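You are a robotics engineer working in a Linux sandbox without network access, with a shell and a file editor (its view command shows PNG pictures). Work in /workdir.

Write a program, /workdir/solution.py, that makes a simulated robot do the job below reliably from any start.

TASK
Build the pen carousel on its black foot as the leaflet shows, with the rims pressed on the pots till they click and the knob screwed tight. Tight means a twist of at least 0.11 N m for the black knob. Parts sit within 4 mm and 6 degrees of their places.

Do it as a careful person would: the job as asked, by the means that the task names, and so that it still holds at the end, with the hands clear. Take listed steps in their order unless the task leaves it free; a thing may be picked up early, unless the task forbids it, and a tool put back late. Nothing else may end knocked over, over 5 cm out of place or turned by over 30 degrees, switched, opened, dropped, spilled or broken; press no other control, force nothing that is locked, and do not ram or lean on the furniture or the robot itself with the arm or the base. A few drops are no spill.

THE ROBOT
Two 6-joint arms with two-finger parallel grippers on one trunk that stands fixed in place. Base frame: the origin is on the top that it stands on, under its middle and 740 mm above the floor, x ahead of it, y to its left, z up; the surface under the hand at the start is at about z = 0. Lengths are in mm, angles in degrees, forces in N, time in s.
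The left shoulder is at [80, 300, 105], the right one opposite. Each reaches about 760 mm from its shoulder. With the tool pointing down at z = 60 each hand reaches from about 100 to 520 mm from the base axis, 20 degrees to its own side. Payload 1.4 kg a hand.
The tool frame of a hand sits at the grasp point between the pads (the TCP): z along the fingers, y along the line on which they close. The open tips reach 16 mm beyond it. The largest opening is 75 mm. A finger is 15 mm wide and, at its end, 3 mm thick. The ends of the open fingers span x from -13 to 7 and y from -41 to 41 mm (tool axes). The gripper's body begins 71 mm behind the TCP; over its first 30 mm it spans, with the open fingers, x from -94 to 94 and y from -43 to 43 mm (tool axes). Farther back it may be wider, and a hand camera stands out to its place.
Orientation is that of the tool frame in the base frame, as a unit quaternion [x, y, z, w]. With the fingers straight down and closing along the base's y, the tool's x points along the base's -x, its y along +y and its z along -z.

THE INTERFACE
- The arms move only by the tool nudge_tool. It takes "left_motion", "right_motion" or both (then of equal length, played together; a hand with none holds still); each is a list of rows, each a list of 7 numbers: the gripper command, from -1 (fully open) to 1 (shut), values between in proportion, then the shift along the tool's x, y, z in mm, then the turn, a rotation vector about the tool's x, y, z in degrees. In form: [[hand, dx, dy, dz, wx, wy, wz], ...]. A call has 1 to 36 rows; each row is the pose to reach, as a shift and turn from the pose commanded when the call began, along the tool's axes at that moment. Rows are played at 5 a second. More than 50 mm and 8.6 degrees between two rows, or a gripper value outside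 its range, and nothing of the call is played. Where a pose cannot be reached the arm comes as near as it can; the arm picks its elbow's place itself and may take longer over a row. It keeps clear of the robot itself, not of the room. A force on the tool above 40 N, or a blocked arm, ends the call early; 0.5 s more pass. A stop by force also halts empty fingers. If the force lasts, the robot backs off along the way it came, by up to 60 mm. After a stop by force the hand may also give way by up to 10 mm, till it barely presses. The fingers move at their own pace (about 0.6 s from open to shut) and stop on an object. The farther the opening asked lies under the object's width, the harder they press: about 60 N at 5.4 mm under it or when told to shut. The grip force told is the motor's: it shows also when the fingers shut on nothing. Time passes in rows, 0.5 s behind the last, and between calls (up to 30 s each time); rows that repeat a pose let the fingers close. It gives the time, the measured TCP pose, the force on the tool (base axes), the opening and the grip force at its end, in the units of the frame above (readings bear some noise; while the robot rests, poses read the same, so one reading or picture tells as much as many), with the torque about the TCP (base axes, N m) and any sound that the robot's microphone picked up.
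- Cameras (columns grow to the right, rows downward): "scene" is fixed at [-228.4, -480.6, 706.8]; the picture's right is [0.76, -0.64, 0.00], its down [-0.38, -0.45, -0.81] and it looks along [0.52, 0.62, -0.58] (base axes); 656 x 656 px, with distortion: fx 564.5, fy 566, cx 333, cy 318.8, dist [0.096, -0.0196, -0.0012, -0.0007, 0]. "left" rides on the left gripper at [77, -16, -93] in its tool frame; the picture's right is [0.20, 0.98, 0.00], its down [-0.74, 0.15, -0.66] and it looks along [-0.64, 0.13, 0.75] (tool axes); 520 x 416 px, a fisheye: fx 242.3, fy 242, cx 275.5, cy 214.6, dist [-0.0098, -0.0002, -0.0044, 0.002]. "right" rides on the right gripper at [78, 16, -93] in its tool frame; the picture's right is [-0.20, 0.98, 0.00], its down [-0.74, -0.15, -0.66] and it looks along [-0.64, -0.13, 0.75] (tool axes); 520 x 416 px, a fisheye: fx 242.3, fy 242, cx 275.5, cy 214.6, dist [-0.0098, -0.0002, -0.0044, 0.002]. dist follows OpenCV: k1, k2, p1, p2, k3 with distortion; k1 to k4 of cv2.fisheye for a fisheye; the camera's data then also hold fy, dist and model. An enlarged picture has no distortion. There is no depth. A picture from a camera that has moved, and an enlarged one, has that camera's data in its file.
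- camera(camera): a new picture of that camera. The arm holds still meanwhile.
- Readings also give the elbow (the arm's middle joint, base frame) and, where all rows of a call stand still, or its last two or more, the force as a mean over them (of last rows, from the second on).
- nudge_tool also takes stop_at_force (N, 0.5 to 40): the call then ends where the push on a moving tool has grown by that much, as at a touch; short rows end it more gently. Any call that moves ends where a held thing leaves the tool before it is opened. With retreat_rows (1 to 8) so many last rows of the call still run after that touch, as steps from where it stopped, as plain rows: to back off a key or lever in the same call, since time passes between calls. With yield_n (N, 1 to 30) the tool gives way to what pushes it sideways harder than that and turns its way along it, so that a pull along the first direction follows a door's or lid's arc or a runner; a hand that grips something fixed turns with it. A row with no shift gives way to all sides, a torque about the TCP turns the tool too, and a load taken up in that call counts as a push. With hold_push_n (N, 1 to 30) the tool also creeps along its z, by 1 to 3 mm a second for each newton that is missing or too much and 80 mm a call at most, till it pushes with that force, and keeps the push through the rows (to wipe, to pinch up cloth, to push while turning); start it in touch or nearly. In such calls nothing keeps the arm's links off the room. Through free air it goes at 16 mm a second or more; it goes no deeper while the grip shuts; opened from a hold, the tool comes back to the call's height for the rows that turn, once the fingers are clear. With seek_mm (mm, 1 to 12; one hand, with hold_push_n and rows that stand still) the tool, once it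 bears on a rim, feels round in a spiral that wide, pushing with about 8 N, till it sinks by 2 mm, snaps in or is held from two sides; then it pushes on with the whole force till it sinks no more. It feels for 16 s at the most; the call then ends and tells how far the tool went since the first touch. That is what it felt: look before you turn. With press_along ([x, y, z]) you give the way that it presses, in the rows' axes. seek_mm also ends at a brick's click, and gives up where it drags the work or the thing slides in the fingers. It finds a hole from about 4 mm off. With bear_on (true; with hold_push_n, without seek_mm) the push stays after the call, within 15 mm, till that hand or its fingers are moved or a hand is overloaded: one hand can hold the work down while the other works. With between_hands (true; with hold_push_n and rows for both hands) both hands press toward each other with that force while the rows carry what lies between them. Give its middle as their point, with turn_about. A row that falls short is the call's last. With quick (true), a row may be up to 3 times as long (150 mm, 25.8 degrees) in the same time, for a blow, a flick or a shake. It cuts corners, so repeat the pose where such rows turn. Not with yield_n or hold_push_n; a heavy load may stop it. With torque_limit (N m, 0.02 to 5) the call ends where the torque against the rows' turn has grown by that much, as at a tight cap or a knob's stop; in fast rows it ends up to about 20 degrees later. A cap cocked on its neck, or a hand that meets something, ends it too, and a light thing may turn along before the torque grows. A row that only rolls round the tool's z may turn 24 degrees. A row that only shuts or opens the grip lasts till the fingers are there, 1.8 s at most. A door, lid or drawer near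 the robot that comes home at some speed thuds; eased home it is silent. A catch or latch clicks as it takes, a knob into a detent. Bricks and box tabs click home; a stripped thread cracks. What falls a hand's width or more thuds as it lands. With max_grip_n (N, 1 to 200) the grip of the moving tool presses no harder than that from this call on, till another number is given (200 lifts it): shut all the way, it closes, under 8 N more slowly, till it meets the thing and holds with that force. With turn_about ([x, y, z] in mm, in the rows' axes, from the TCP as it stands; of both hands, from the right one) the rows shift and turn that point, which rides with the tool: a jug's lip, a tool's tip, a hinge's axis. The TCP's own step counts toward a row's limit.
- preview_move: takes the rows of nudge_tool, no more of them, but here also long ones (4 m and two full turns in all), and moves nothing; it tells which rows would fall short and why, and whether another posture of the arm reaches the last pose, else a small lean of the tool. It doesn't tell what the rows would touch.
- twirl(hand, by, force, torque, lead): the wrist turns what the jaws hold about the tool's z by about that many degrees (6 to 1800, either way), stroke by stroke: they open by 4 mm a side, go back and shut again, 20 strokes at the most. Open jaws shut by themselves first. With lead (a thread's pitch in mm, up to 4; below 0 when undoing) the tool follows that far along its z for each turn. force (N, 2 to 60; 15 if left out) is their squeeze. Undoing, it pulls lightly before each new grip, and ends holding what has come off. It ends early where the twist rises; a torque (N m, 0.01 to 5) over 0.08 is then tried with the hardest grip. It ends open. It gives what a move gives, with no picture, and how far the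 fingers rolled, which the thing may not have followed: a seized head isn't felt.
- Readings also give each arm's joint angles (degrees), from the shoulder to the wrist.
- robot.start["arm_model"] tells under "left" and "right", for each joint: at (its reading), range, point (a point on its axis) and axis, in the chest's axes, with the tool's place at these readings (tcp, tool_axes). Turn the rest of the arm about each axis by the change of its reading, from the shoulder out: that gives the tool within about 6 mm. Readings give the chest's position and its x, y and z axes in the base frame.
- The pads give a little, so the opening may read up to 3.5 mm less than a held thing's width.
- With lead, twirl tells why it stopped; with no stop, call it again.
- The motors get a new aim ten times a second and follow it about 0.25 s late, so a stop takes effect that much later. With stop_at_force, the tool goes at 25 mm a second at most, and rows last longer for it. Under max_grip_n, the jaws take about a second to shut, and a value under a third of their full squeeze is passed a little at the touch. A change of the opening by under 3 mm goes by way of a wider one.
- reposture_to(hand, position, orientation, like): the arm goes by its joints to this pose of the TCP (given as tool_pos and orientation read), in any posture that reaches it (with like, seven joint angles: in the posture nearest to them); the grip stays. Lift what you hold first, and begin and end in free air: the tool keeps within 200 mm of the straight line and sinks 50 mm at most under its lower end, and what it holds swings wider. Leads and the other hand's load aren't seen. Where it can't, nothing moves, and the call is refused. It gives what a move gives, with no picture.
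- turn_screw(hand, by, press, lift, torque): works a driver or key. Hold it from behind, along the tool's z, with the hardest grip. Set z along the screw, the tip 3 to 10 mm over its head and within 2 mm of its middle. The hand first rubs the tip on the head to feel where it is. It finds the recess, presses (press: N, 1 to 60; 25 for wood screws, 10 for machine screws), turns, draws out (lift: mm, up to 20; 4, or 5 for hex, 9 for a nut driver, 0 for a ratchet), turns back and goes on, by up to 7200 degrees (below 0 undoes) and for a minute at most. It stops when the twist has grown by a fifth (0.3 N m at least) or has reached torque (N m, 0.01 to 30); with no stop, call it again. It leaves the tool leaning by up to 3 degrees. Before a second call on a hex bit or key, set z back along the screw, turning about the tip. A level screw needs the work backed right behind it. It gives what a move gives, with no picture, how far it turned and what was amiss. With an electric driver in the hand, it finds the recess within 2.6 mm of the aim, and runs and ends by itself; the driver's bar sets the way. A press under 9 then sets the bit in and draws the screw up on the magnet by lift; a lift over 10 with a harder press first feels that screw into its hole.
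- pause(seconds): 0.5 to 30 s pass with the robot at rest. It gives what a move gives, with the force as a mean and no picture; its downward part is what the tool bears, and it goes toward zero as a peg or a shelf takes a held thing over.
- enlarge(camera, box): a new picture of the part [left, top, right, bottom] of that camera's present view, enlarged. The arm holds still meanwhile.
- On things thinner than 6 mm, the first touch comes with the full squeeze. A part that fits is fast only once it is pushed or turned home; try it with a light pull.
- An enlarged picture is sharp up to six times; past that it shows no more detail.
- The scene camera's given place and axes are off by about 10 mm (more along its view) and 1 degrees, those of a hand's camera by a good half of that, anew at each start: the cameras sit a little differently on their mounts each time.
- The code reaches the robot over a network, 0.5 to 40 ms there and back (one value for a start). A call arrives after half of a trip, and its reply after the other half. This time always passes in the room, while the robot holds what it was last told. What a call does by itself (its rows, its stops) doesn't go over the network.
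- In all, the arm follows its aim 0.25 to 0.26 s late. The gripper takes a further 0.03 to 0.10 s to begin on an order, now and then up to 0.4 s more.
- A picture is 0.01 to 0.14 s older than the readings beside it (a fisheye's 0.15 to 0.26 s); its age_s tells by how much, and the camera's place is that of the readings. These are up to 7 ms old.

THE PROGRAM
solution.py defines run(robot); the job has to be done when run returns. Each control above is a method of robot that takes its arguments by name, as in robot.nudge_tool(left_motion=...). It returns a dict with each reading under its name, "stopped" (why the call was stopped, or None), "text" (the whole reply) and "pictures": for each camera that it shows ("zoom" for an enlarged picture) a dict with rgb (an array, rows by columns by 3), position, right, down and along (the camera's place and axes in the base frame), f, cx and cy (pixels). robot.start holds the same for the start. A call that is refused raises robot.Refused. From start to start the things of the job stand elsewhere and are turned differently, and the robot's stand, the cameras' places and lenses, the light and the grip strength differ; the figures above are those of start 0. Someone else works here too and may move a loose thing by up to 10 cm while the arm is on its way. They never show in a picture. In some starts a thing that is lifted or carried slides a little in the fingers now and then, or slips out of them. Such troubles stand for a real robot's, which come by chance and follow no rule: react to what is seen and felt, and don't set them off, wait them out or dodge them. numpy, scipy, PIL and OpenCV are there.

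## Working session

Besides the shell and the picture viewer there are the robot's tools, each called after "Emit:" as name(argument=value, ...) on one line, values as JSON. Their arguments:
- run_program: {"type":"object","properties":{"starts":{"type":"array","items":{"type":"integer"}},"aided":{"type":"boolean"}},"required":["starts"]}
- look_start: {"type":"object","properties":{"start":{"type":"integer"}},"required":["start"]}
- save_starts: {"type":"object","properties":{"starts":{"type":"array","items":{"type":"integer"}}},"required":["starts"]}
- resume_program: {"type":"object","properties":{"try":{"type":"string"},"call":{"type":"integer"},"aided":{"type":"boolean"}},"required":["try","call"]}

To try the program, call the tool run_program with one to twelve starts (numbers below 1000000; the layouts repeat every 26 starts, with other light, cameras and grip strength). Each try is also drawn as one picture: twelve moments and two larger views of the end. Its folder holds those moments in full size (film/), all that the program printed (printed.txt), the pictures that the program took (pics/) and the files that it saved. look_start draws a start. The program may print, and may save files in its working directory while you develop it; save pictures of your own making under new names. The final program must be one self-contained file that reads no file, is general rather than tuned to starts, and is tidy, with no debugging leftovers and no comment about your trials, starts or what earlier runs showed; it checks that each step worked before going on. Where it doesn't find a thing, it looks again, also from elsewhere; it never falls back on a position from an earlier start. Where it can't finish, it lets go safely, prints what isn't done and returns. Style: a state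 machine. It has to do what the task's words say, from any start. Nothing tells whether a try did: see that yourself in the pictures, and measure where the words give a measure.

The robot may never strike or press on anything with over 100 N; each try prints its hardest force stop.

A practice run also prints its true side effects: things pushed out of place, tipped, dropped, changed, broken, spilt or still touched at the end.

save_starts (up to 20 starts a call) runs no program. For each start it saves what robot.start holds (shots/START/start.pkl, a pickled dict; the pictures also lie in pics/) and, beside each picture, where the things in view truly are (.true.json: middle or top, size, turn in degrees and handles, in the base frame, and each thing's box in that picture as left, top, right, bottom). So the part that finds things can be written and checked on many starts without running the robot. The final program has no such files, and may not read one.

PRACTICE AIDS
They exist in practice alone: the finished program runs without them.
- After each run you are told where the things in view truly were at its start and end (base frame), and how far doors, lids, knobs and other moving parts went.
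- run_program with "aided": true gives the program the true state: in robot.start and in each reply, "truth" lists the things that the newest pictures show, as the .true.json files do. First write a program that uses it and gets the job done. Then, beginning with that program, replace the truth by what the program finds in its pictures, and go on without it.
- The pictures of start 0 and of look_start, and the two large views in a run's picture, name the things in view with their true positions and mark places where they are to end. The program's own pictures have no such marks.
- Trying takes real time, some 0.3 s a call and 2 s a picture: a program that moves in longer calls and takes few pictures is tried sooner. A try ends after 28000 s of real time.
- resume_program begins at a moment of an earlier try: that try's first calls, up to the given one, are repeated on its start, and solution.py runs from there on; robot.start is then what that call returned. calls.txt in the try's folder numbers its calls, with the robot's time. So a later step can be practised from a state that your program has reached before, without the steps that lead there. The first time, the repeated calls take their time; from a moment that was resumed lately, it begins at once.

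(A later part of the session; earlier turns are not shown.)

View /tmp/m.png

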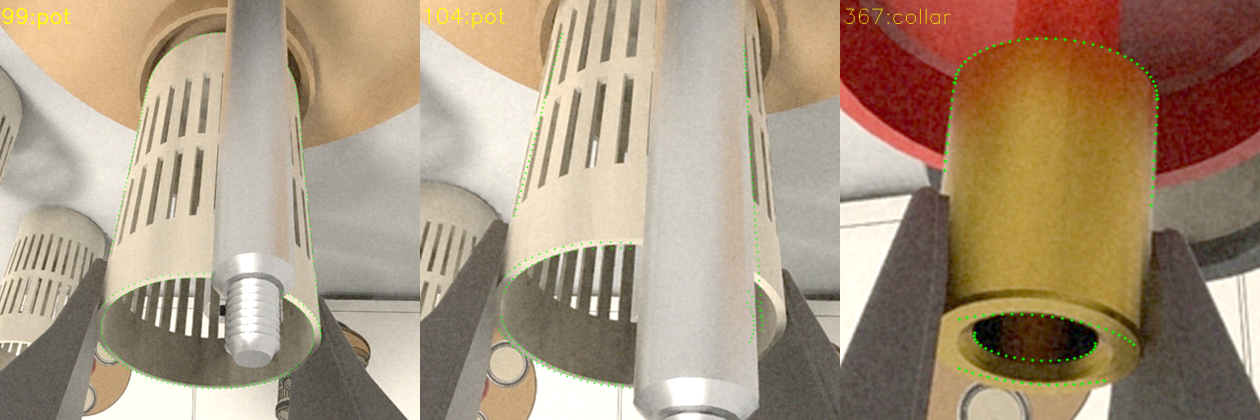

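```bash
cd /workdir && wc -l src/*.py && cat src/10_geometry.py src/20_shapes.py src/30_robot_model.py
```

```text
   162 src/10_geometry.py
   170 src/20_shapes.py
   166 src/30_robot_model.py
   230 src/40_vision.py
   299 src/50_world.py
   291 src/60_arm.py
   332 src/70_planner.py
   112 src/80_scout.py
   365 src/90_builder.py
  2127 total
"""Builds the pen carousel on its foot, in the order of the leaflet.

Every part is a solid of revolution. Its outline is fitted to the pictures, and one Kalman filter
turns these fits into the poses of the parts and the errors of the arms and cameras. A state
machine (Builder) fetches each part, lines it up by eye, sets it in place and checks the result.
Lengths are in mm and angles in degrees; poses are 4 x 4 matrices.
"""
import enum
import functools
import itertools
import math
from dataclasses import dataclass

import cv2
import numpy as np
from scipy.sparse.csgraph import dijkstra
from scipy.spatial import ConvexHull
from scipy.spatial.distance import cdist
from scipy.spatial.transform import Rotation

# ---------------------------------------------------------------------------------------------
# Poses
# ---------------------------------------------------------------------------------------------

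RAD = math.pi / 180
UP = np.array([0.0, 0.0, 1.0])
norm = np.linalg.norm


def rot_x(angle):
    c, s = math.cos(angle * RAD), math.sin(angle * RAD)
    return np.array([[1, 0, 0], [0, c, -s], [0, s, c]])


def rot_y(angle):
    c, s = math.cos(angle * RAD), math.sin(angle * RAD)
    return np.array([[c, 0, s], [0, 1, 0], [-s, 0, c]])


def rot_z(angle):
    c, s = math.cos(angle * RAD), math.sin(angle * RAD)
    return np.array([[c, -s, 0], [s, c, 0], [0, 0, 1]])


def make_pose(position=(0, 0, 0), rotation=None):
    pose = np.eye(4)
    pose[:3, 3] = position
    if rotation is not None:
        pose[:3, :3] = rotation
    return pose


def inverse(pose):
    return make_pose(-pose[:3, :3].T @ pose[:3, 3], pose[:3, :3].T)


def transform(pose, points):
    return np.asarray(points, float) @ pose[:3, :3].T + pose[:3, 3]


def shifted(pose, shift):
    return make_pose(pose[:3, 3] + shift, pose[:3, :3])


def twist_pose(twist):
    """The pose of a twist: a shift and a rotation vector."""
    return make_pose(twist[:3], cv2.Rodrigues(twist[3:] * RAD)[0])


def pose_twist(pose):
    return np.r_[pose[:3, 3], Rotation.from_matrix(pose[:3, :3]).as_rotvec(degrees=True)]


def wrap(angle, period=360):
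    return (angle + period / 2) % period - period / 2


def heading(vector):
    return math.atan2(vector[1], vector[0]) / RAD


def lean(pose):
    """The angle between a pose's z axis and the vertical."""
    return math.acos(min(1.0, max(-1.0, pose[2, 2]))) / RAD


def unit(vectors):
    return vectors / (norm(vectors, axis=-1, keepdims=True) + 1e-12)


# ---------------------------------------------------------------------------------------------
# The Kalman filter
# ---------------------------------------------------------------------------------------------

class Frame:
    """A pose, and how it moves (as a twist in its own axes) with the filter's unknowns."""

    def __init__(self, pose, slope=None):
        self.pose = pose
        self.slope = np.zeros((6, Belief.SIZE)) if slope is None else slope

    @staticmethod
    def carry(slope, pose):
        back, (x, y, z) = pose[:3, :3].T, pose[:3, 3] * RAD
        lever = np.array([[0, z, -y], [-z, 0, x], [y, -x, 0]])
        return np.vstack([back @ (slope[:3] + lever @ slope[3:]), back @ slope[3:]])

    def __matmul__(self, other):
        return Frame(self.pose @ other.pose, self.carry(self.slope, other.pose) + other.slope)

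    def inverse(self):
        back = inverse(self.pose)
        return Frame(back, -self.carry(self.slope, back))


class Belief:
    """Mean and covariance of all unknowns, handed out in slots of six."""

    SIZE = 174

    def __init__(self):
        self.mean = np.zeros(self.SIZE)
        self.cov = np.zeros((self.SIZE, self.SIZE))
        self.used = 0

    def slot(self, sigma=0.0, mean=0.0):
        slot = slice(self.used, self.used + 6)
        self.used += 6
        self.reset(slot, sigma)
        self.mean[slot] = mean
        return slot

    def reset(self, slot, sigma, keep=0.0):
        """Forgets a slot, all but the share `keep`."""
        self.mean[slot] *= keep
        self.cov[slot] *= keep
        self.cov[:, slot] *= keep
        self.loosen(slot, np.multiply(sigma, math.sqrt(1 - keep ** 2)))

    def loosen(self, slot, sigma, pose=np.eye(4)):
        """Adds doubt to a slot. The sigmas hold in axes in which the slot's own have this pose."""
        root = Frame.carry(np.eye(6) * sigma, pose)
        self.cov[slot, slot] += root @ root.T

    def frame(self, slot):
        frame = Frame(twist_pose(self.mean[slot]))
        frame.slope[:, slot] = np.eye(6)
        frame.slope[:3, slot.start:slot.start + 3] = frame.pose[:3, :3].T
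        return frame

    def spread(self, frame):
        return frame.slope @ self.cov @ frame.slope.T

    def update(self, frame, information, pull):
        """Takes in a measurement of a frame's twist, given in information form."""
        cross = self.cov @ frame.slope.T
        gain = cross @ np.linalg.inv(np.eye(6) + information @ frame.slope @ cross)
        self.mean += gain @ pull
        self.cov -= gain @ information @ cross.T
        self.cov = (self.cov + self.cov.T) / 2


# ---------------------------------------------------------------------------------------------
# The shapes of the parts
# ---------------------------------------------------------------------------------------------

class Solid:
    """A solid of revolution about a vertical axis through `at`.

    profile: its section as (radius, height) corners; circles: the sharp edges (radius, height);
    walls: the faces that show as straight outlines (radius, height, radius, height).
    """

    CELLS = 4

    def __init__(self, profile, circles, walls=(), at=(0, 0), coloured=True):
        self.profile = np.array(profile, float)
        self.circles, self.walls, self.coloured = circles, walls, coloured
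        self.at = np.array([*at, 0.0])
        self.radius, self.top = self.profile.max(0)
        middle = int(self.radius * self.CELLS) + 12
        grid = np.zeros((int(self.top * self.CELLS) + 12, 2 * middle), np.uint8)
        for side in (1, -1):
            corners = self.profile * [side * self.CELLS, self.CELLS] + [middle, 4]
            cv2.fillPoly(grid, [np.round(corners * 16).astype(np.int32)], 1, shift=4)
        self.inside = cv2.erode(grid, np.ones((3, 3), np.uint8))[:, middle:] > 0

    def hides(self, points, eye):
        """Which of the points it hides from the eye."""
        start = points - self.at
        length = norm(eye - points, axis=1)
        ray = (eye - points) / length[:, None]
        a = (ray[:, :2] ** 2).sum(1) + 1e-9
        b = (start[:, :2] * ray[:, :2]).sum(1)
        root = np.sqrt(np.maximum(b * b - a * ((start[:, :2] ** 2).sum(1) - self.radius ** 2), 0))
        ends = (np.array([[0], [self.top]]) - start[:, 2]) / (ray[:, 2] + 1e-12)
        enter = np.maximum(np.maximum((-b - root) / a, ends.min(0)), 1.0)
        leave = np.minimum(np.minimum((-b + root) / a, ends.max(0)), length)
        hidden = leave > enter
        if hidden.any():
            steps = np.linspace(enter[hidden], leave[hidden], 48, axis=1)
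            way = (start[hidden, None] + steps[..., None] * ray[hidden, None]) * self.CELLS
            rows = np.round(way[..., 2] + 4).astype(int)
            columns = np.round(np.hypot(way[..., 0], way[..., 1])).astype(int)
            hidden[hidden] = self.inside[rows, columns].any(1)
        return hidden

    def curves(self, eye, spacing):
        """Points and tangents of each circle and of each wall's two outlines."""
        for radius, height in self.circles:
            count = int(np.clip(2 * math.pi * radius / spacing, 10, 100))
            angle = np.linspace(0, 2 * math.pi, count, endpoint=False)
            c, s, zero = np.cos(angle), np.sin(angle), np.zeros(count)
            yield self.at + np.stack([radius * c, radius * s, height + zero], 1), np.stack([-s, c, zero], 1)
        eye = eye - self.at
        distance = math.hypot(eye[0], eye[1]) + 1e-9
        for r0, z0, r1, z1 in self.walls:
            flare = (r1 - r0) / (z1 - z0)
            cosine = (r0 + flare * (eye[2] - z0)) / distance
            count = int(np.clip((z1 - z0) * distance / norm(eye - z1 * UP) / spacing, 1, 50))
            rise = (z1 - z0) * (np.arange(count if abs(cosine) < 1 else 0) + 0.5)[:, None] / count
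            points, tangents = [], []
            for side in (1, -1):
                out = rot_z(heading(eye) + side * math.acos(min(1, max(-1, cosine))) / RAD)[:, 0]
                points.append(self.at + r0 * out + z0 * UP + rise * (UP + flare * out))
                tangents.append(np.ones_like(rise) * (UP + flare * out))
            yield np.vstack(points), np.vstack(tangents)

    def skin(self, spacing):
        """Points spread evenly over its surface, each followed by its normal."""
        rows = []
        for a, b in zip(self.profile, np.roll(self.profile, -1, 0)):
            index = np.arange(round(math.pi * (a[0] + b[0]) * norm(b - a) / spacing ** 2))[:, None]
            corner, along = a + (0.15 + 0.7 * (index + 0.5) / max(len(index), 1)) * (b - a), unit(b - a)
            out = np.hstack([np.cos(2.4 * index), np.sin(2.4 * index), 0 * index])
            rows.append(np.hstack([self.at + corner[:, :1] * out + corner[:, 1:] * UP, along[1] * out - along[0] * UP]))
        return np.vstack(rows)


@dataclass
class Outline:
    """Points on a thing's visible edges, in its own axes, with the curve that each belongs to."""

    points: np.ndarray
    tangents: np.ndarray
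    outward: np.ndarray
    curve: np.ndarray

    def only(self, chosen):
        return Outline(self.points[chosen], self.tangents[chosen], self.outward[chosen], self.curve[chosen])


class Kind:
    """A kind of part. It is gripped `grip_height` over its bottom, where it is `width` wide."""

    def __init__(self, name, colour, solids, width=0.0, grip_height=0.0, squeeze=15):
        self.name, self.colour, self.solids = name, colour, solids
        self.width, self.grip_height, self.squeeze = width, grip_height, squeeze
        self.radius, self.opening = solids[0].radius, width + 16
        self.height = max(solid.top for solid in solids)
        spacing = math.sqrt(self.radius * (self.radius + solids[0].top)) / 5
        self.skin, self.normals = np.hsplit(np.vstack([solid.skin(spacing) for solid in solids if solid.coloured]), 2)

    def hides(self, points, eye):
        return np.any([solid.hides(points, eye) for solid in self.solids], 0)

    def columns(self, pose):
        """Upright cylinders (x, y, radius, top) that cover it at a pose."""
        for solid in self.solids:
            low, high = transform(pose, [solid.at, solid.at + solid.top * UP])
            yield (*(low + high)[:2] / 2, solid.radius + norm((high - low)[:2]) / 2,
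                   max(low[2], high[2]) + solid.radius * math.sin(lean(pose) * RAD))

    def facing(self, eye):
        """The points of its surface that face the eye squarely enough to show their colour."""
        points = self.skin[(unit(eye - self.skin) * self.normals).sum(1) > 0.5]
        return points[~self.hides(points, eye)]

    def outline(self, eye, spacing):
        curves = [(points, tangents, unit((points - solid.at) * [1, 1, 0]))
                  for solid in self.solids for points, tangents in solid.curves(eye, spacing)]
        number = np.repeat(np.arange(len(curves)), [len(curve[0]) for curve in curves])
        outline = Outline(*(np.vstack(column) for column in zip(*curves)), number)
        return outline.only(~self.hides(outline.points, eye))


BORE = 5.35
POST_TOP = 168.0
FOOT_TOP = 16.0
DISC_TOP = 6.0
SOCKET_TOP = 18.0
DISH_FLOOR = 4.0
KNOB_SEAT = 159.5
RIM_DEPTH = 8.0
SOCKETS = [rot_z(angle) @ [55.0, 0, 0] for angle in (90, 210, 330)]


def tube(radius, height, base=0.0):
    return Solid([(BORE, 0), (radius, 0), (radius, height), (BORE + 1.2, height), (BORE, height - 1.2)],
                 [(radius - 0.1, height - 0.2), (radius - 0.1, base + 0.2), (BORE, height - 1.2)],
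                 [(radius, base, radius, height)])


def socket(at):
    return Solid([(25.5, 0), (29, 0), (29, SOCKET_TOP), (25.5, SOCKET_TOP)],
                 [(29, SOCKET_TOP), (25.5, SOCKET_TOP), (29, DISC_TOP)], [(29, DISC_TOP, 29, SOCKET_TOP)], at[:2])


FOOT = Kind("foot", "black", [
    Solid([(0, 0), (60, 0), (60, FOOT_TOP), (0, FOOT_TOP)], [(60, 0), (59.5, FOOT_TOP - 1)], [(60, 0, 60, 13)]),
    Solid([(0, 0), (5, 0), (5, 157), (3, 159), (3, POST_TOP), (0, POST_TOP)], [],
          [(5, 30, 5, 157), (3, 159, 3, 167)], coloured=False)])
RING = Kind("blue ring", "blue", [tube(17, 12)], 34, 12)
TURNTABLE = Kind("turntable", "wood", [
    Solid([(0, 0), (87, 0), (87, DISC_TOP), (0, DISC_TOP)], [(87, 0), (87, DISC_TOP)]),
    tube(12, 38, DISC_TOP), *map(socket, SOCKETS)], 24, 28, squeeze=40)
POT = Kind("pot", "beige", [
    Solid([(0, 0), (23.5, 0), (26, 85), (24.5, 85), (22, 2), (0, 2)],
          [(26, 85), (24.5, 85), (23.5, 0)], [(23.5, 0, 26, 85)])], 52, 76)
RIM = Kind("rim", "black", [
    Solid([(26, 0), (29.2, 0), (28, 12), (23.2, 12), (23.2, RIM_DEPTH), (26, RIM_DEPTH)],
          [(28, 11.9), (23.2, 12), (29, 0), (26.1, 0)], [(29.2, 0, 28, 12)])], 58, 12)
SLEEVE = Kind("sleeve", "silver", [tube(10.5, 62)], 21, 56)
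DISH = Kind("dish", "red", [
    Solid([(BORE, 0), (22, 0), (26, 3), (26, 15), (23.5, 15), (23.5, DISH_FLOOR), (BORE, DISH_FLOOR)],
          [(26, 15), (23.5, 15), (26, 3), (BORE, 0)], [(26, 3, 26, 15)])], 52, 13)
COLLAR = Kind("collar", "brass", [tube(9.5, 26)], 19, 21)
KNOB = Kind("knob", "black", [
    Solid([(0, 0), (9, 0), (9, 6), (14.4, 8.6), (15, 22), (13, 26), (0, 26)], [(13.1, 25.8), (14.4, 8.6), (9, 0)],
          [(9, 0, 9, 6), (14.6, 8.6, 15, 22), (15, 22, 13, 26)])], 30, 17)


# ---------------------------------------------------------------------------------------------
# The shape of the robot
# ---------------------------------------------------------------------------------------------

JOINT_LOW = np.array([-148.0, -88, 26, -88, 2, -118])
JOINT_HIGH = np.array([173.0, 118, 175, 88, 178, 118])
UPPER_ARM, FOREARM, FOREARM_KINK, WRIST_LINK = 264.0, 252.24, 13.76, 74.3
WRIST_TO_TCP = np.array([44.0, 0, 166])
PAD = np.array([-1.0, 0, 10])
FULL_OPENING = 75.0
BORNE_MASSES = np.array([[0, 0, 0, 0], [1.3, 0.9, 0.8, 0.7], [0, 0.9, 0.8, 0.7],
                         [0, 0, 0.8, 0.7], [0, 0, 0, 0.7], [0, 0, 0, 0.7]])


def arm_base(side):
    return np.array([60, 300 * side, 105.1])


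def arm_chain(joints, side):
    """The tool's pose, and a point on each joint's axis with that axis, seen from the arm's base."""
    turn = rot_z(-side * joints[0])
    shoulder = 20 * turn[:, 0]
    elbow = shoulder + UPPER_ARM * (turn @ rot_y(joints[1])[:, 2])
    pitch = elbow + FOREARM * (turn @ rot_y(joints[1] + joints[2] - FOREARM_KINK)[:, 2])
    link = turn @ rot_y(joints[1] + joints[2] + joints[3])
    wrist = pitch + WRIST_LINK * link[:, 2]
    tool = link @ rot_x(-side * (joints[4] - 90)) @ rot_z(-side * joints[5])
    points = np.array([np.zeros(3), shoulder, elbow, pitch, wrist, wrist])
    axes = np.array([-side * UP, turn[:, 1], turn[:, 1], turn[:, 1], -side * link[:, 0], -side * tool[:, 2]])
    return make_pose(wrist + tool @ WRIST_TO_TCP, tool), points, axes


def arm_joints(tool, side):
    """The joint angles for a tool pose seen from the arm's base, or None if it is too far."""
    wrist = tool[:3, 3] - tool[:3, :3] @ WRIST_TO_TCP
    bearing = heading(wrist)
    local = rot_z(-bearing) @ tool[:3, :3]
    pitch = math.atan2(local[0, 2], local[2, 2]) % (2 * math.pi)
    out = math.hypot(wrist[0], wrist[1]) - 20 - WRIST_LINK * math.sin(pitch)
    up = wrist[2] - WRIST_LINK * math.cos(pitch)
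    cosine = (out ** 2 + up ** 2 - UPPER_ARM ** 2 - FOREARM ** 2) / (2 * UPPER_ARM * FOREARM)
    if abs(cosine) > 1:
        return None
    bend = math.acos(cosine)
    lift = (math.atan2(out, up) - math.atan2(FOREARM * math.sin(bend), UPPER_ARM + FOREARM * cosine)) / RAD
    elbow = bend / RAD + FOREARM_KINK
    return np.array([-side * bearing, lift, elbow, pitch / RAD - lift - elbow,
                     90 + side * math.asin(min(1.0, max(-1.0, local[1, 2]))) / RAD,
                     -side * math.atan2(local[1, 0], local[1, 1]) / RAD])


def arm_jacobian(joints, side):
    """The tool's twist, in base axes, for one degree of each joint."""
    tool, points, axes = arm_chain(joints, side)
    return np.hstack([np.cross(axes, tool[:3, 3] - points) * RAD, axes]).T


def gravity_load(joints, side):
    """About how many newton metres the arm's own weight puts on each joint."""
    tool, points, axes = arm_chain(joints, side)
    centres = np.array([(points[1] + points[2]) / 2, (points[2] + points[3]) / 2, points[4],
                        transform(tool, [-39, 0, -86])])
    lever = BORNE_MASSES @ centres - BORNE_MASSES.sum(1)[:, None] * points
    return 0.0098 * (lever[:, 0] * axes[:, 1] - lever[:, 1] * axes[:, 0])


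def hand_rotation(azimuth, tilt, roll=0.0):
    """Fingers down, the camera's side toward `azimuth`, then that side lowered by `tilt`."""
    return rot_z(azimuth) @ rot_y(tilt) @ rot_x(180 + roll)


def hand_pose(pad, azimuth, tilt):
    """The tool's pose that puts the middle of the pads at a point."""
    rotation = hand_rotation(azimuth, tilt)
    return make_pose(pad - rotation @ PAD, rotation)


def box_corners(*spans):
    return np.array(list(itertools.product(*spans)), float)


# A finger is given as (tool x, distance from its pad's face, tool z).
FINGER_CORNERS = np.array([[5.54, 2.77, 16.06], [5.64, 7.55, -11.69], [6.86, 22.27, -49.88], [4.91, 0.1, 15.96],
                           [-5.7, 0.12, 15.97], [-18.46, 0.08, 1.49], [-49.63, 2.15, -33.12]])
FINGER_EDGES = [(0, 1, 14), (1, 2, 24), (3, 0, 3), (3, 4, 6), (4, 5, 10), (5, 6, 14)]
FINGER_HULLS = [ConvexHull(np.vstack(layers)).equations for layers in (
    [box_corners((-6, 5.5), (0, 3), (16,)), box_corners((-31, 5.7), (0, 7.6), (-12,))],
    [box_corners((-31, 5.7), (0, 7.6), (-12,)), box_corners((-68, 7), (2, 23), (-50, -62))])]
PALM_HULL = ConvexHull(box_corners((-98, 9), (-62, 62), (-90, -59))).equations


def finger_outline(opening):
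    """The edges of the open fingers that stand out against the background for the hand's camera."""
    points, tangents = [], []
    for side in (1, -1):
        corners = (FINGER_CORNERS + [0, opening / 2, 0]) * [1, side, 1]
        for a, b, count in FINGER_EDGES:
            points.append(np.linspace(corners[a], corners[b], count + 4)[2:-2])
            tangents.append(np.tile(unit(corners[b] - corners[a]), (count, 1)))
    curve = np.repeat(np.arange(len(points)), [len(edge) for edge in points])
    points = np.vstack(points)
    return Outline(points, np.vstack(tangents), unit(points * [0, 1, 0]), curve)


def hull_hides(planes, points, eye, margin):
    start = points @ planes[:, :3].T + planes[:, 3] - margin
    end = planes[:, :3] @ eye + planes[:, 3] - margin
    crossing = start / (start - end + 1e-12)
    enter = np.where(end < start, crossing, 0).max(1)
    leave = np.where(end > start, crossing, 1).min(1)
    return np.maximum(enter, 0) < np.minimum(leave, 1)


def gripper_hides(points, eye, opening, margin):
    """Which points the gripper hides from the eye, all in the tool's axes."""
    hidden = hull_hides(PALM_HULL, points, eye, margin)
    for side, planes in itertools.product((1, -1), FINGER_HULLS):
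        mirror, pad = np.array([1, side, 1]), np.array([0, opening / 2, 0])
        hidden |= hull_hides(planes, points * mirror - pad, eye * mirror - pad, margin)
    return hidden


def finger_balls():
    balls = []
    for z in (14.5, 9, 3, -4, -12, -21, -31, -42, -54):
        radius = np.interp(z, (-50, -12, 16), (11.5, 3.8, 1.5))
        back = np.interp(z, (-54, -35, 16), (-97, -53, -6))
        count = math.ceil((6 - back) / (5 + radius))
        balls += [(x, radius, z, radius) for x in np.linspace(back + radius, 6 - radius, count)]
    return np.array(balls)


FINGER_BALLS = finger_balls()
PALM_BALLS = np.array([(x, y, -75, 15) for x in np.linspace(-84, -5, 6) for y in np.linspace(-30, 30, 5)]
                      + [(-44, 0, z, 31) for z in (-100, -122, -144, -166)] + [(-80, 0, -98, 22)])


@functools.lru_cache
def hand_balls(opening, side):
    """Balls (x, y, z, radius) that cover the fingers, then the palm and camera, in the tool's axes."""
    finger = FINGER_BALLS + [0, opening / 2, 0, 0]
    stalk = np.linspace((-12, 0, -123, 8), (75, -15 * side, -105, 8), 9)
    return np.vstack([finger, finger * [1, -1, 1, 1], PALM_BALLS, stalk, [(87, -17 * side, -102, 20)]])


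def ball_gaps(points, balls):
    return (cdist(points, balls[:, :3]) - balls[:, 3]).min(1)


def own_gap(joints, side):
    """The room between the hand, fully open, and its own arm's base and upper arm."""
    tool, points, _ = arm_chain(joints, side)
    hand = hand_balls(FULL_OPENING, side)
    arm = np.vstack([np.linspace((0, 0, -70, 46), (0, 0, 0, 46), 3), np.linspace((*points[1], 40), (*points[2], 40), 9)])
    return (ball_gaps(transform(tool, hand[:, :3]), arm) - hand[:, 3]).min()


def link_balls(points, axes, side):
    """Balls that cover the arm from its shoulder to its wrist."""
    motor = 60 * side * axes[4]
    heel = points[2] + 60 * Rotation.from_rotvec((FOREARM_KINK - 90) * RAD * axes[2]).apply(unit(points[3] - points[2]))
    centres = np.vstack([np.linspace(points[1], points[2], 8), np.linspace(heel, points[3], 8),
                         (points[3] + points[4] + motor) / 2, points[4] + motor])
    return np.c_[centres, [40] * 7 + [54, 57, 45, 38, 36, 34, 34, 34, 40, 38, 38]]
```

```bash
cd /workdir && cat src/40_vision.py src/50_world.py
```

```text
# ---------------------------------------------------------------------------------------------
# Pictures
# ---------------------------------------------------------------------------------------------

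def ramp(value, zero, one):
    return np.clip((value - zero) / (one - zero), 0, 1)


def sample(image, pixels):
    pixels = pixels.astype(np.float32)
    return cv2.remap(image, pixels[..., 0], pixels[..., 1], cv2.INTER_LINEAR)


class Lens:
    """Where points, given in the camera's axes, show in its picture."""

    def __init__(self, picture):
        self.focal = np.array([picture["f"], picture.get("fy", picture["f"])])
        self.centre = np.array([picture["cx"], picture["cy"]])
        self.dist, self.fisheye = picture.get("dist"), picture.get("model") == "fisheye"
        self.size = np.array(picture["rgb"].shape[1::-1])

    def project(self, points):
        x, y, z, k = points[..., 0], points[..., 1], points[..., 2], self.dist
        if self.fisheye:
            radius = np.hypot(x, y) + 1e-9
            angle = np.arctan2(radius, z)
            t = angle * angle
            scale = angle * (1 + t * (k[0] + t * (k[1] + t * (k[2] + t * k[3])))) / radius
            u, v = x * scale, y * scale
        else:
            u, v = x / np.maximum(z, 1), y / np.maximum(z, 1)
            if self.dist is not None:
                t = np.minimum(u * u + v * v, 1.5)
                scale = 1 + t * (k[0] + t * (k[1] + t * k[4]))
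                u, v = (u * scale + 2 * k[2] * u * v + k[3] * (t + 2 * u * u),
                        v * scale + 2 * k[3] * u * v + k[2] * (t + 2 * v * v))
        return np.stack([u, v], -1) * self.focal + self.centre

    def shows(self, points, border=4):
        pixels = self.project(points)
        ahead = points[..., 2] > 0.48 * norm(points, axis=-1)
        return ahead & (pixels > border).all(-1) & (pixels < self.size - 1 - border).all(-1)


def picture_pose(picture):
    left, _, right = np.linalg.svd(np.c_[picture["right"], picture["down"], picture["along"]])
    return make_pose(picture["position"], left @ right)


def colour_cast(picture):
    """The colour that grey has in a wide picture, most of which is grey table and wall."""
    pixels = cv2.blur(picture["rgb"].astype(np.float32), (5, 5))[::3, ::3].reshape(-1, 3)
    pixels = pixels[pixels.sum(1) >= np.percentile(pixels.sum(1), 45)] + 1
    tints = pixels / pixels.mean(1, keepdims=True)
    cast = np.median(tints, 0)
    for width in (0.04, 0.03, 0.02, 0.02):
        cast = np.average(tints, 0, np.exp(-((tints - cast) ** 2).sum(1) / width ** 2) + 1e-12)
    return cast.astype(np.float32)


@dataclass
class Match:
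    """A fitted outline: its twist from the expected pose, what that tells, and how well it fits."""

    twist: np.ndarray
    information: np.ndarray
    pull: np.ndarray
    support: float
    surprise: float
    errors: dict
    colour: float = 1.0
    seen: float = 1.0

    @property
    def quality(self):
        return self.support * min(1.0, self.colour / 0.8)


class View:
    """One picture, with the means to fit an outline to it."""

    def __init__(self, picture, camera):
        self.camera, self.lens = camera, Lens(picture)
        self.image = picture["rgb"].astype(np.float32) / camera.cast
        self.image *= 140 / max(float(np.percentile(self.image[::4, ::4].max(2), 80)), 30.0)
        self.cache = {}
        self.gradient = self._gradient(cv2.GaussianBlur(self.image, (0, 0), 0.7 if self.lens.fisheye else 0.9))
        self.faint = max(1.5, 2.2 * float(np.percentile(norm(self.gradient[::4, ::4], axis=2), 40)))

    @staticmethod
    def _gradient(image):
        return np.dstack([cv2.Sobel(image, -1, 1, 0), cv2.Sobel(image, -1, 0, 1)]) / 8

    def _shrunk(self, level):
        if level not in self.cache:
            self.cache[level] = (cv2.pyrDown(self._shrunk(level - 1)) if level
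                                 else cv2.GaussianBlur(self.image, (0, 0), 0.7))
        return self.cache[level]

    def edge_map(self, level):
        """The direction of the edges, as the cosine and sine of twice its angle; small where there are none."""
        if ("edges", level) not in self.cache:
            gx, gy = np.split(self._gradient(self._shrunk(level)), 2, axis=2)
            xx, yy, xy = (gx * gx).sum(2), (gy * gy).sum(2), (gx * gy).sum(2)
            strongest = cv2.dilate(xx + yy, np.ones((3, 3), np.uint8))
            directions = np.dstack([xx - yy, 2 * xy]) / (strongest + 40)[..., None]
            self.cache["edges", level] = cv2.GaussianBlur(directions, (0, 0), 0.8)
        return self.cache["edges", level]

    def colour_map(self, colour, level=0):
        """How well each pixel agrees with a colour, from 0 to 1."""
        if (colour, level) not in self.cache:
            red, green, blue = cv2.split(self._shrunk(level))
            light = (red + green + blue) / 3
            warm, yellow = (red - green) / (light + 6), (green - blue) / (light + 6)
            tint = np.hypot(red - green, green - blue) / (light + 25)
            factors = {
                "blue": lambda: ramp(yellow, -0.15, -0.3) * ramp(warm, -0.05, -0.15),
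                "red": lambda: ramp(warm - yellow, 0.3, 0.6) * ramp(warm, 0.3, 0.5),
                "brass": lambda: ramp(yellow, 0.3, 0.48) * ramp(warm, 0.05, 0.14),
                "wood": lambda: ramp(warm, 0.14, 0.22) * ramp(yellow, 0.12, 0.2) * ramp(yellow, 0.7, 0.55),
                "beige": lambda: ramp(yellow, 0.05, 0.11) * ramp(yellow, 0.5, 0.38) * ramp(warm, 0.28, 0.19),
                "black": lambda: ramp(light, 75, 50) * ramp(tint, 0.3, 0.18),
                "silver": lambda: ramp(light, 15, 35) * ramp(tint, 0.35, 0.15),
            }
            self.cache[colour, level] = factors[colour]()
        return self.cache[colour, level]

    def _trace(self, pose, outline):
        """The outline's pixels and its normals there."""
        pixels = self.lens.project(transform(pose, outline.points))
        along = unit(self.lens.project(transform(pose, outline.points + 0.05 * outline.tangents)) - pixels)
        return pixels, along[:, ::-1] * [-1, 1]

    def _flow(self, pose, points):
        """How each point's pixel moves with the twist of the pose: points by 2 by 6."""
        local = transform(pose, points)
        pixels = self.lens.project(local)
        shift = np.stack([(self.lens.project(local + 0.05 * axis) - pixels) / 0.05 for axis in pose[:3, :3].T], 2)
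        return np.concatenate([shift, np.cross(points[:, None], shift) * RAD], 2)

    def guesses(self, pose, spread, outline, skin=None, colour=None, count=2):
        """Searches three sigmas round a pose. Gives the best twists with their scores, and the step in pixels."""
        outline = outline.only(np.unique(np.linspace(0, len(outline.points) - 1, 110).astype(int)))
        pixels, normals = self._trace(pose, outline)
        root = np.linalg.cholesky(spread + 1e-8 * np.eye(6))
        _, sizes, modes = np.linalg.svd(self._flow(pose, outline.points).reshape(-1, 6) @ root, full_matrices=False)
        reach = 3.2 * sizes / math.sqrt(len(pixels))
        step = max(1.4, float(np.sqrt(np.linalg.eigvalsh(np.cov(pixels.T))[0])) / 14)
        while np.prod(2 * np.round(reach / step) + 1) > 5000:
            step *= 1.1
        axes = [np.arange(-round(r / step), round(r / step) + 1) for r in reach]
        nodes = np.stack(np.meshgrid(*axes), -1).reshape(-1, 6)
        sigmas = nodes * step * 3.2 / np.maximum(reach, 1e-9)
        near = norm(np.maximum(abs(nodes) - 0.5, 0) * step / np.maximum(reach, 1e-9), axis=1) < 1.15
        nodes, twists = nodes[near], sigmas[near] @ modes @ root.T
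        turns = pose[:3, :3] @ Rotation.from_rotvec(twists[:, 3:], degrees=True).as_matrix()
        places = transform(pose, twists[:, :3])[:, None]
        level = max(0, round(math.log2(step / 1.4)))

        def gather(image, points):
            return sample(image, self.lens.project(points @ turns.transpose(0, 2, 1) + places) / 2 ** level)

        doubled = np.stack([normals[:, 0] ** 2 - normals[:, 1] ** 2, 2 * normals[:, 0] * normals[:, 1]], 1)
        scores = (gather(self.edge_map(level), outline.points) * doubled).sum(2).mean(1)
        if colour:
            scores *= gather(self.colour_map(colour, level), skin[::len(skin) // 40 + 1]).mean(1)
        found = []
        while len(found) < count and scores.max() > 0.08:
            best = scores.argmax()
            found.append((twists[best], float(scores[best])))
            scores[norm(nodes - nodes[best], axis=1) < 2.9] = 0
        return found, step

    def _edges(self, pixels, normals, reach):
        """The distance along each normal to the likeliest edge, and whether there is one."""
        offsets = np.arange(-math.ceil(reach) - 1, math.ceil(reach) + 2)
        where = pixels[:, None] + offsets[:, None] * normals[:, None]
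        if "gradient" not in self.cache:
            self.cache["gradient"] = [np.ascontiguousarray(half) for half in np.split(self.gradient, 2, axis=2)]
        gx, gy = (sample(half, where) for half in self.cache["gradient"])
        nx, ny = normals.T[:, :, None, None]
        across, along = norm(gx * nx + gy * ny, axis=2), norm(gx * ny - gy * nx, axis=2)[:, 1:-1]
        before, here, after = across[:, :-2], across[:, 1:-1], across[:, 2:]
        peak = (here >= before) & (here > after) & (here > self.faint) & (here > 1.6 * along)
        exact = offsets[1:-1] + np.where(peak, 0.5 * (before - after) / np.minimum(before - 2 * here + after, -1e-6), 0)
        merit = peak * np.sqrt(here) * np.exp(-(exact / reach) ** 2)
        best = np.arange(len(pixels)), merit.argmax(1)
        return exact[best], peak[best]

    def fit(self, pose, spread, outline_at, twist, reach):
        """Pulls an outline onto the picture's edges, starting from a twist.

        Each curve may be a little wider or higher than its model, so that it alone cannot fix the distance.
        """
        prior = np.linalg.inv(spread + 1e-6 * np.eye(6))
        outline = outline_at(pose @ twist_pose(twist))
        if len(outline.points) < 14:
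            return None
        pixel = float(np.median(norm(transform(pose, outline.points), axis=1))) / self.lens.focal[0]
        noise = 0.45 + 0.07 / pixel
        curves, member = np.unique(outline.curve, return_inverse=True)
        member = np.eye(len(curves))[member]
        slack = np.r_[[0.08 + 0.2 * pixel] * len(curves), [0.15 + 0.1 * pixel] * len(curves), 0.3, 0.3]
        for width in np.geomspace(max(reach, 3 * noise), 3 * noise, 4):
            now = pose @ twist_pose(twist)
            pixels, normals = self._trace(now, outline)
            gap, found = self._edges(pixels, normals, width)
            slope = (self._flow(now, outline.points) * normals[..., None]).sum(1)
            wider = (slope[:, :3] * outline.outward).sum(1)
            slope = np.hstack([slope[:, :3] @ twist_pose(twist)[:3, :3].T, slope[:, 3:],
                               member * wider[:, None], member * slope[:, 2:3], normals])
            goal, miss = gap + slope[:, :6] @ twist, gap
            for scale in (1.0, 0.7, 0.5, 0.5):
                weight = found / (1 + (miss / (scale * width)) ** 2) ** 2 / (width / 3) ** 2
                matrix, vector = slope.T @ (slope * weight[:, None]), slope.T @ (weight * goal)
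                matrix[6:, 6:] += np.diag(slack ** -2.0)
                others = np.linalg.solve(matrix[6:, 6:], np.c_[matrix[6:, :6], vector[6:]])
                information = matrix[:6, :6] - matrix[:6, 6:] @ others[:, :6]
                pull = vector[:6] - matrix[:6, 6:] @ others[:, 6]
                twist = np.linalg.solve(information + prior, pull)
                extra = others[:, 6] - others[:, :6] @ twist
                miss = goal - slope @ np.r_[twist, extra]
        support = float(np.mean(found & (abs(miss) < 1.7 * noise)))
        errors = {int(c): (extra[i], extra[len(curves) + i], member[:, i].sum(), member[:, i] @ (found & (abs(miss) < 1.7 * noise)), pixel) for i, c in enumerate(curves)}
        strain = float(((extra / slack) ** 2).sum())
        return Match(twist, information, pull, support * float(ramp(strain, 200, 25)), float(twist @ prior @ twist), errors)


# ---------------------------------------------------------------------------------------------
# What is where
# ---------------------------------------------------------------------------------------------

class Thing:
    """A part. Its pose is kept relative to what carries it: a hand, another part or (None) the table."""

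    def __init__(self, kind, belief):
        self.kind, self.belief, self.slot = kind, belief, belief.slot()
        self.carrier = self.offset = self.last_seen = None
        self.built_in = False
        self.witnesses = set()

    @property
    def known(self):
        return self.offset is not None

    @property
    def held(self):
        return isinstance(self.carrier, Arm)

    def put(self, offset, sigma, carrier=None):
        self.offset, self.carrier = offset, carrier
        self.belief.reset(self.slot, sigma)

    def forget(self):
        self.last_seen = self.position
        self.carrier = self.offset = None
        self.built_in = False
        self.witnesses = set()

    def loosen(self, sigma):
        self.belief.loosen(self.slot, sigma)

    def may_have_slid(self, amount=1.0):
        """Allows for sliding between the pads, and for turning about the line that joins them."""
        self.offset = self.offset @ twist_pose(self.belief.mean[self.slot])
        self.belief.mean[self.slot] = 0
        self.belief.loosen(self.slot, amount * np.array([2, 0.2, 2, 0.6, 4, 0.6]), shifted(self.offset, -PAD))
        self.loosen([0, 0, 0, 0, 0, 3 * amount * (self.kind is TURNTABLE)])

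    def frame(self):
        own = Frame(self.offset) @ self.belief.frame(self.slot)
        return self.carrier.frame() @ own if self.carrier else own

    @property
    def pose(self):
        own = self.offset @ twist_pose(self.belief.mean[self.slot])
        return self.carrier.pose @ own if self.carrier else own

    @property
    def position(self):
        return self.pose[:3, 3]

    def corners(self):
        span = (-self.kind.radius, self.kind.radius)
        return transform(self.pose, box_corners(span, span, (0, self.kind.height)) * [0.8, 0.8, 1])


class Camera:
    """A camera, fixed in the room or riding on an arm."""

    def __init__(self, robot, name, belief, arm=None):
        picture = robot.start["pictures"].get(name) or robot.camera(camera=name)["pictures"][name]
        self.robot, self.name, self.belief, self.arm = robot, name, belief, arm
        self.lens, self.cast = Lens(picture), colour_cast(picture)
        self.mount = inverse(arm.read_pose()) @ picture_pose(picture) if arm else picture_pose(picture)
        self.slot = belief.slot([5, 5, 5, 0.4, 0.4, 0.4] if arm else [8, 8, 14, 0.7, 0.7, 0.7])

    def on_mount(self):
        return Frame(self.mount) @ self.belief.frame(self.slot)

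    def frame(self):
        return self.arm.frame() @ self.on_mount() if self.arm else self.on_mount()

    def wide(self):
        return View(self.robot.camera(camera=self.name)["pictures"][self.name], self)

    def enlarged(self, middle, size):
        size = int(np.clip(size, self.lens.size.max() / 6, self.lens.size.min()))
        left, top = (int(v) for v in np.clip(middle - size / 2, 0, self.lens.size - size))
        reply = self.robot.enlarge(camera=self.name, box=[left, top, left + size, top + size])
        return View(reply["pictures"]["zoom"], self)

    def close_up(self, points, margin=8):
        """An enlarged picture that shows these points, and at least 90 mm of the scene."""
        points = transform(inverse(self.frame().pose), points)
        pixels = np.clip(self.lens.project(points), 0, self.lens.size)
        least = 90 * self.lens.focal[0] / norm(points.mean(0))
        return self.enlarged((pixels.min(0) + pixels.max(0)) / 2, max(np.ptp(pixels, axis=0).max() + 2 * margin, least))


class World:
    """The arms, cameras and parts, and how pictures correct what is believed of them."""

    GOOD_FIT = 0.5

    def __init__(self, robot):
        self.belief = Belief()
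        self.heard = ""
        self.arms = []
        self.arms += [Arm(robot, name, self) for name in ("left", "right")]
        self.scene = Camera(robot, "scene", self.belief)
        self.cameras = [self.scene] + [arm.camera for arm in self.arms]
        kinds = [FOOT, RING, TURNTABLE, POT, POT, POT, RIM, RIM, RIM, SLEEVE, DISH, COLLAR, KNOB]
        self.things = [Thing(kind, self.belief) for kind in kinds]
        self.foot, self.turntable = self.all(FOOT)[0], self.all(TURNTABLE)[0]
        self.posts, self.ground, self.fence = [], None, None
        self.sides = np.array([-425.0, 425.0])
        self.draw_fence()

    def other(self, arm):
        return self.arms[arm is self.arms[0]]

    def draw_fence(self):
        """Notes where there is sure to be no wall: over the ground that the robot and the parts take up."""
        def ring(columns):
            return [(x + radius * math.cos(angle), y + radius * math.sin(angle))
                    for x, y, radius, _ in columns for angle in np.arange(8) * math.pi / 4]

        for thing in self.known():
            if len(thing.witnesses) > 1 and thing.last_seen is None:
                self.posts += ring(thing.kind.columns(thing.pose))
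                self.sides = np.sort([*self.sides, thing.position[1] - 95, thing.position[1] + 95])[[0, -1]]
        stands = ring((x, arm.base[1], 60, 0) for arm in self.arms for x in (60, 260))
        self.ground = ConvexHull(self.posts or stands).equations
        self.fence = ConvexHull(self.posts + stands).equations
        for arm in self.arms:
            arm.choose_home()

    def all(self, kind):
        return [thing for thing in self.things if thing.kind is kind]

    def known(self):
        return [thing for thing in self.things if thing.known]

    def layout(self):
        """The pose of each part that is known and not in a hand."""
        return {thing: thing.pose for thing in self.known() if not thing.held}

    def screen(self, camera, but=None):
        """A function that tells which points the arms and the known parts hide from a camera."""
        eye = camera.frame().pose[:3, 3]
        parts = [(thing.kind, inverse(thing.pose), transform(thing.pose, UP * thing.kind.height / 2))
                 for thing in self.known() if thing is not but]
        hands = [(inverse(arm.pose), arm.opening, 0.7 if arm is camera.arm else 2.0) for arm in self.arms]
        balls = np.vstack([arm.shadow_balls(with_camera=arm is not camera.arm) for arm in self.arms] + [MAST_BALLS])

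        def passes_within(points, centres, radii):
            ray = points - eye
            share = np.clip((centres - eye) @ ray.T / (ray ** 2).sum(1), 0, 1)
            return norm(eye + share[..., None] * ray - centres[:, None], axis=2) < radii[:, None]

        def hidden(points):
            result = passes_within(points, balls[:, :3], balls[:, 3]).any(0)
            for back, opening, margin in hands:
                result |= gripper_hides(transform(back, points), transform(back, eye), opening, margin)
            for kind, back, middle in parts:
                if passes_within(points, middle[None], np.hypot([kind.radius], kind.height / 2)).any():
                    result |= kind.hides(transform(back, points), transform(back, eye))
            return result

        return hidden

    def match(self, view, kind, pose, spread, hidden, least=0.3, guesses=2, promise=0.1):
        """Looks for a part near a pose, given in the camera's axes.

        Gives the share of its outline that would show there, and the best fit or None.
        """
        camera = view.camera.frame().pose
        pixel = norm(transform(pose, UP * kind.height / 2)) / view.lens.focal[0]

        def showing(at, points):
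            chosen = view.lens.shows(transform(at, points))
            if chosen.any():
                chosen[chosen] = ~hidden(transform(camera @ at, points[chosen]))
            return chosen

        def whole_outline(at):
            return kind.outline(inverse(at)[:3, 3], max(2.5 * pixel, kind.radius / 16))

        def outline_at(at):
            outline = whole_outline(at)
            return outline.only(showing(at, outline.points))

        def skin_at(at):
            skin = kind.facing(inverse(at)[:3, 3])
            return skin[showing(at, skin)]

        if kind.radius < 4 * pixel or not view.lens.shows(transform(pose, [0 * UP, kind.height * UP]), -200).any():
            return 0.0, None
        outline = whole_outline(pose)
        chosen = showing(pose, outline.points)
        seen = float(chosen.mean())
        if seen < least or chosen.sum() < 14:
            return 0.0, None
        skin = skin_at(pose)
        starts, step = view.guesses(pose, spread, outline.only(chosen), skin, kind.colour if len(skin) > 5 else None, guesses)
        best = None
        for twist, score in starts:
            if score < max(promise, 0.7 * starts[0][1]):
                break
            match = view.fit(pose, spread, outline_at, twist, 1.6 * step)
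            if match:
                at = pose @ twist_pose(match.twist)
                skin = view.lens.project(transform(at, skin_at(at)))
                match.colour = float(sample(view.colour_map(kind.colour), skin[None]).mean()) if len(skin) > 5 else 1.0
                match.seen = seen
                if best is None or match.quality > best.quality + 0.03:
                    best = match
        return seen, best

    def track(self, view, thing, least=0.3):
        """Measures a known part in a picture: True if it is there, False if not, None if it doesn't show."""
        frame = view.camera.frame().inverse() @ thing.frame()
        spread = 1.5 * self.belief.spread(frame) + np.diag([0.3, 0.3, 0.3, 0.2, 0.2, 0.0]) ** 2
        seen, match = self.match(view, thing.kind, frame.pose, spread, self.screen(view.camera, thing), least)
        found = match is not None and match.quality > self.GOOD_FIT and match.surprise < 25
        trace("track", self, view, thing, frame, seen, match, found)
        if found:
            self.belief.update(frame, match.information, match.pull)
            thing.witnesses.add(view.camera)
            return True
        return False if seen > 0.55 else None

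    def track_all(self, view, but=None):
        """Measures every known part, those first that cannot be mistaken for another."""
        order = [TURNTABLE, DISH, RING, FOOT, COLLAR, POT, RIM, KNOB, SLEEVE]
        things = sorted(self.known(), key=lambda thing: order.index(thing.kind))
        return {thing: self.track(view, thing) for thing in things if thing is not but}

    def exposure(self, camera, thing):
        """The share of a part's outline that a camera can see."""
        eye = camera.frame().pose
        points = transform(thing.pose, thing.kind.outline(transform(inverse(thing.pose), eye[:3, 3]), 5).points)
        return float(np.mean(camera.lens.shows(transform(inverse(eye), points)) & ~self.screen(camera, thing)(points)))

    def inspect(self, thing, witnesses=1):
        """Takes close-ups of a part until so many cameras have found it. Answers like track."""
        results = []
        for exposure, _, camera in sorted(((self.exposure(c, thing), c.name, c) for c in self.cameras), reverse=True):
            if exposure > 0.3 and results.count(True) < witnesses:
                results.append(self.track(camera.close_up(thing.corners(), 15), thing))
        if results.count(True) >= witnesses or (True in results and False not in results):
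            return True
        return False if False in results else None

    def find_fingers(self, arm):
        """Measures where the camera sits on the hand by the outline of the open fingers."""
        outline = finger_outline(arm.opening)
        view = arm.camera.close_up(transform(arm.pose, outline.points), margin=20)
        frame = arm.camera.on_mount().inverse()
        spread = self.belief.spread(frame) + 0.01 * np.eye(6)

        def outline_at(at):
            return outline.only(view.lens.shows(transform(at, outline.points)))

        starts, step = view.guesses(frame.pose, spread, outline, count=6)
        matches = [view.fit(frame.pose, spread, outline_at, twist, 1.6 * step) for twist, _ in starts]
        match = max(filter(None, matches), key=lambda m: m.support, default=None)
        trace("fingers", arm, match)
        if match is None or match.support < 0.65:
            return False
        self.belief.update(frame, match.information, match.pull)
        return True

    def candidates(self, view, kind, spots, but=None):
        """Where in a picture an upright part of this kind may stand, near these spots: (quality, pose) pairs."""
        camera = view.camera.frame().pose
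        back, hidden = inverse(camera), self.screen(view.camera, but)
        middles = transform(back, spots + UP * kind.solids[0].top / 2)
        pixels = view.lens.project(middles)
        reach = (SPOT_STEP * 0.7 + kind.radius) * view.lens.focal[0] / norm(middles, axis=1)
        telltale = view.colour_map("black" if kind is SLEEVE else kind.colour)
        least = 25 if kind is SLEEVE else 0.45 * kind.radius ** 2
        sigma = SPOT_STEP / 4.6
        spread = np.diag([sigma, sigma, 0.5, 0.5, 0.5, 20 if kind is TURNTABLE else 0]) ** 2
        found = []
        for index in np.flatnonzero(view.lens.shows(middles, -20)):
            (left, top), (right, bottom) = np.maximum([pixels[index] - reach[index], pixels[index] + reach[index]], 0).astype(int)
            if telltale[top:bottom, left:right].sum() * (norm(middles[index]) / view.lens.focal[0]) ** 2 < least:
                continue
            pose = make_pose(spots[index])
            _, match = self.match(view, kind, back @ pose, spread, lambda points: np.zeros(len(points), bool), promise=0.2)
            if match and match.quality > 0.3:
                pose = pose @ twist_pose(match.twist * [1, 1, 0, 0, 0, 1])
                ray = unit(transform(inverse(pose), camera[:3, 3])) * norm(middles[index]) * 0.02
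                near = np.diag([1.5, 1.5, 0.5, 1, 1, 3 if kind is TURNTABLE else 0]) ** 2
                near[:3, :3] += np.outer(ray, ray)
                seen, match = self.match(view, kind, back @ pose, near, hidden, least=0.4, guesses=1)
                if match and match.quality > 0.4:
                    found.append((match.quality * (0.75 + 0.25 * seen), pose))
        return found


SPOT_STEP = 50.0
MAST_BALLS = np.array([(0, 0, z, 24) for z in range(60, 900, 25)] + [(0, 0, 25, 50)], float)
```

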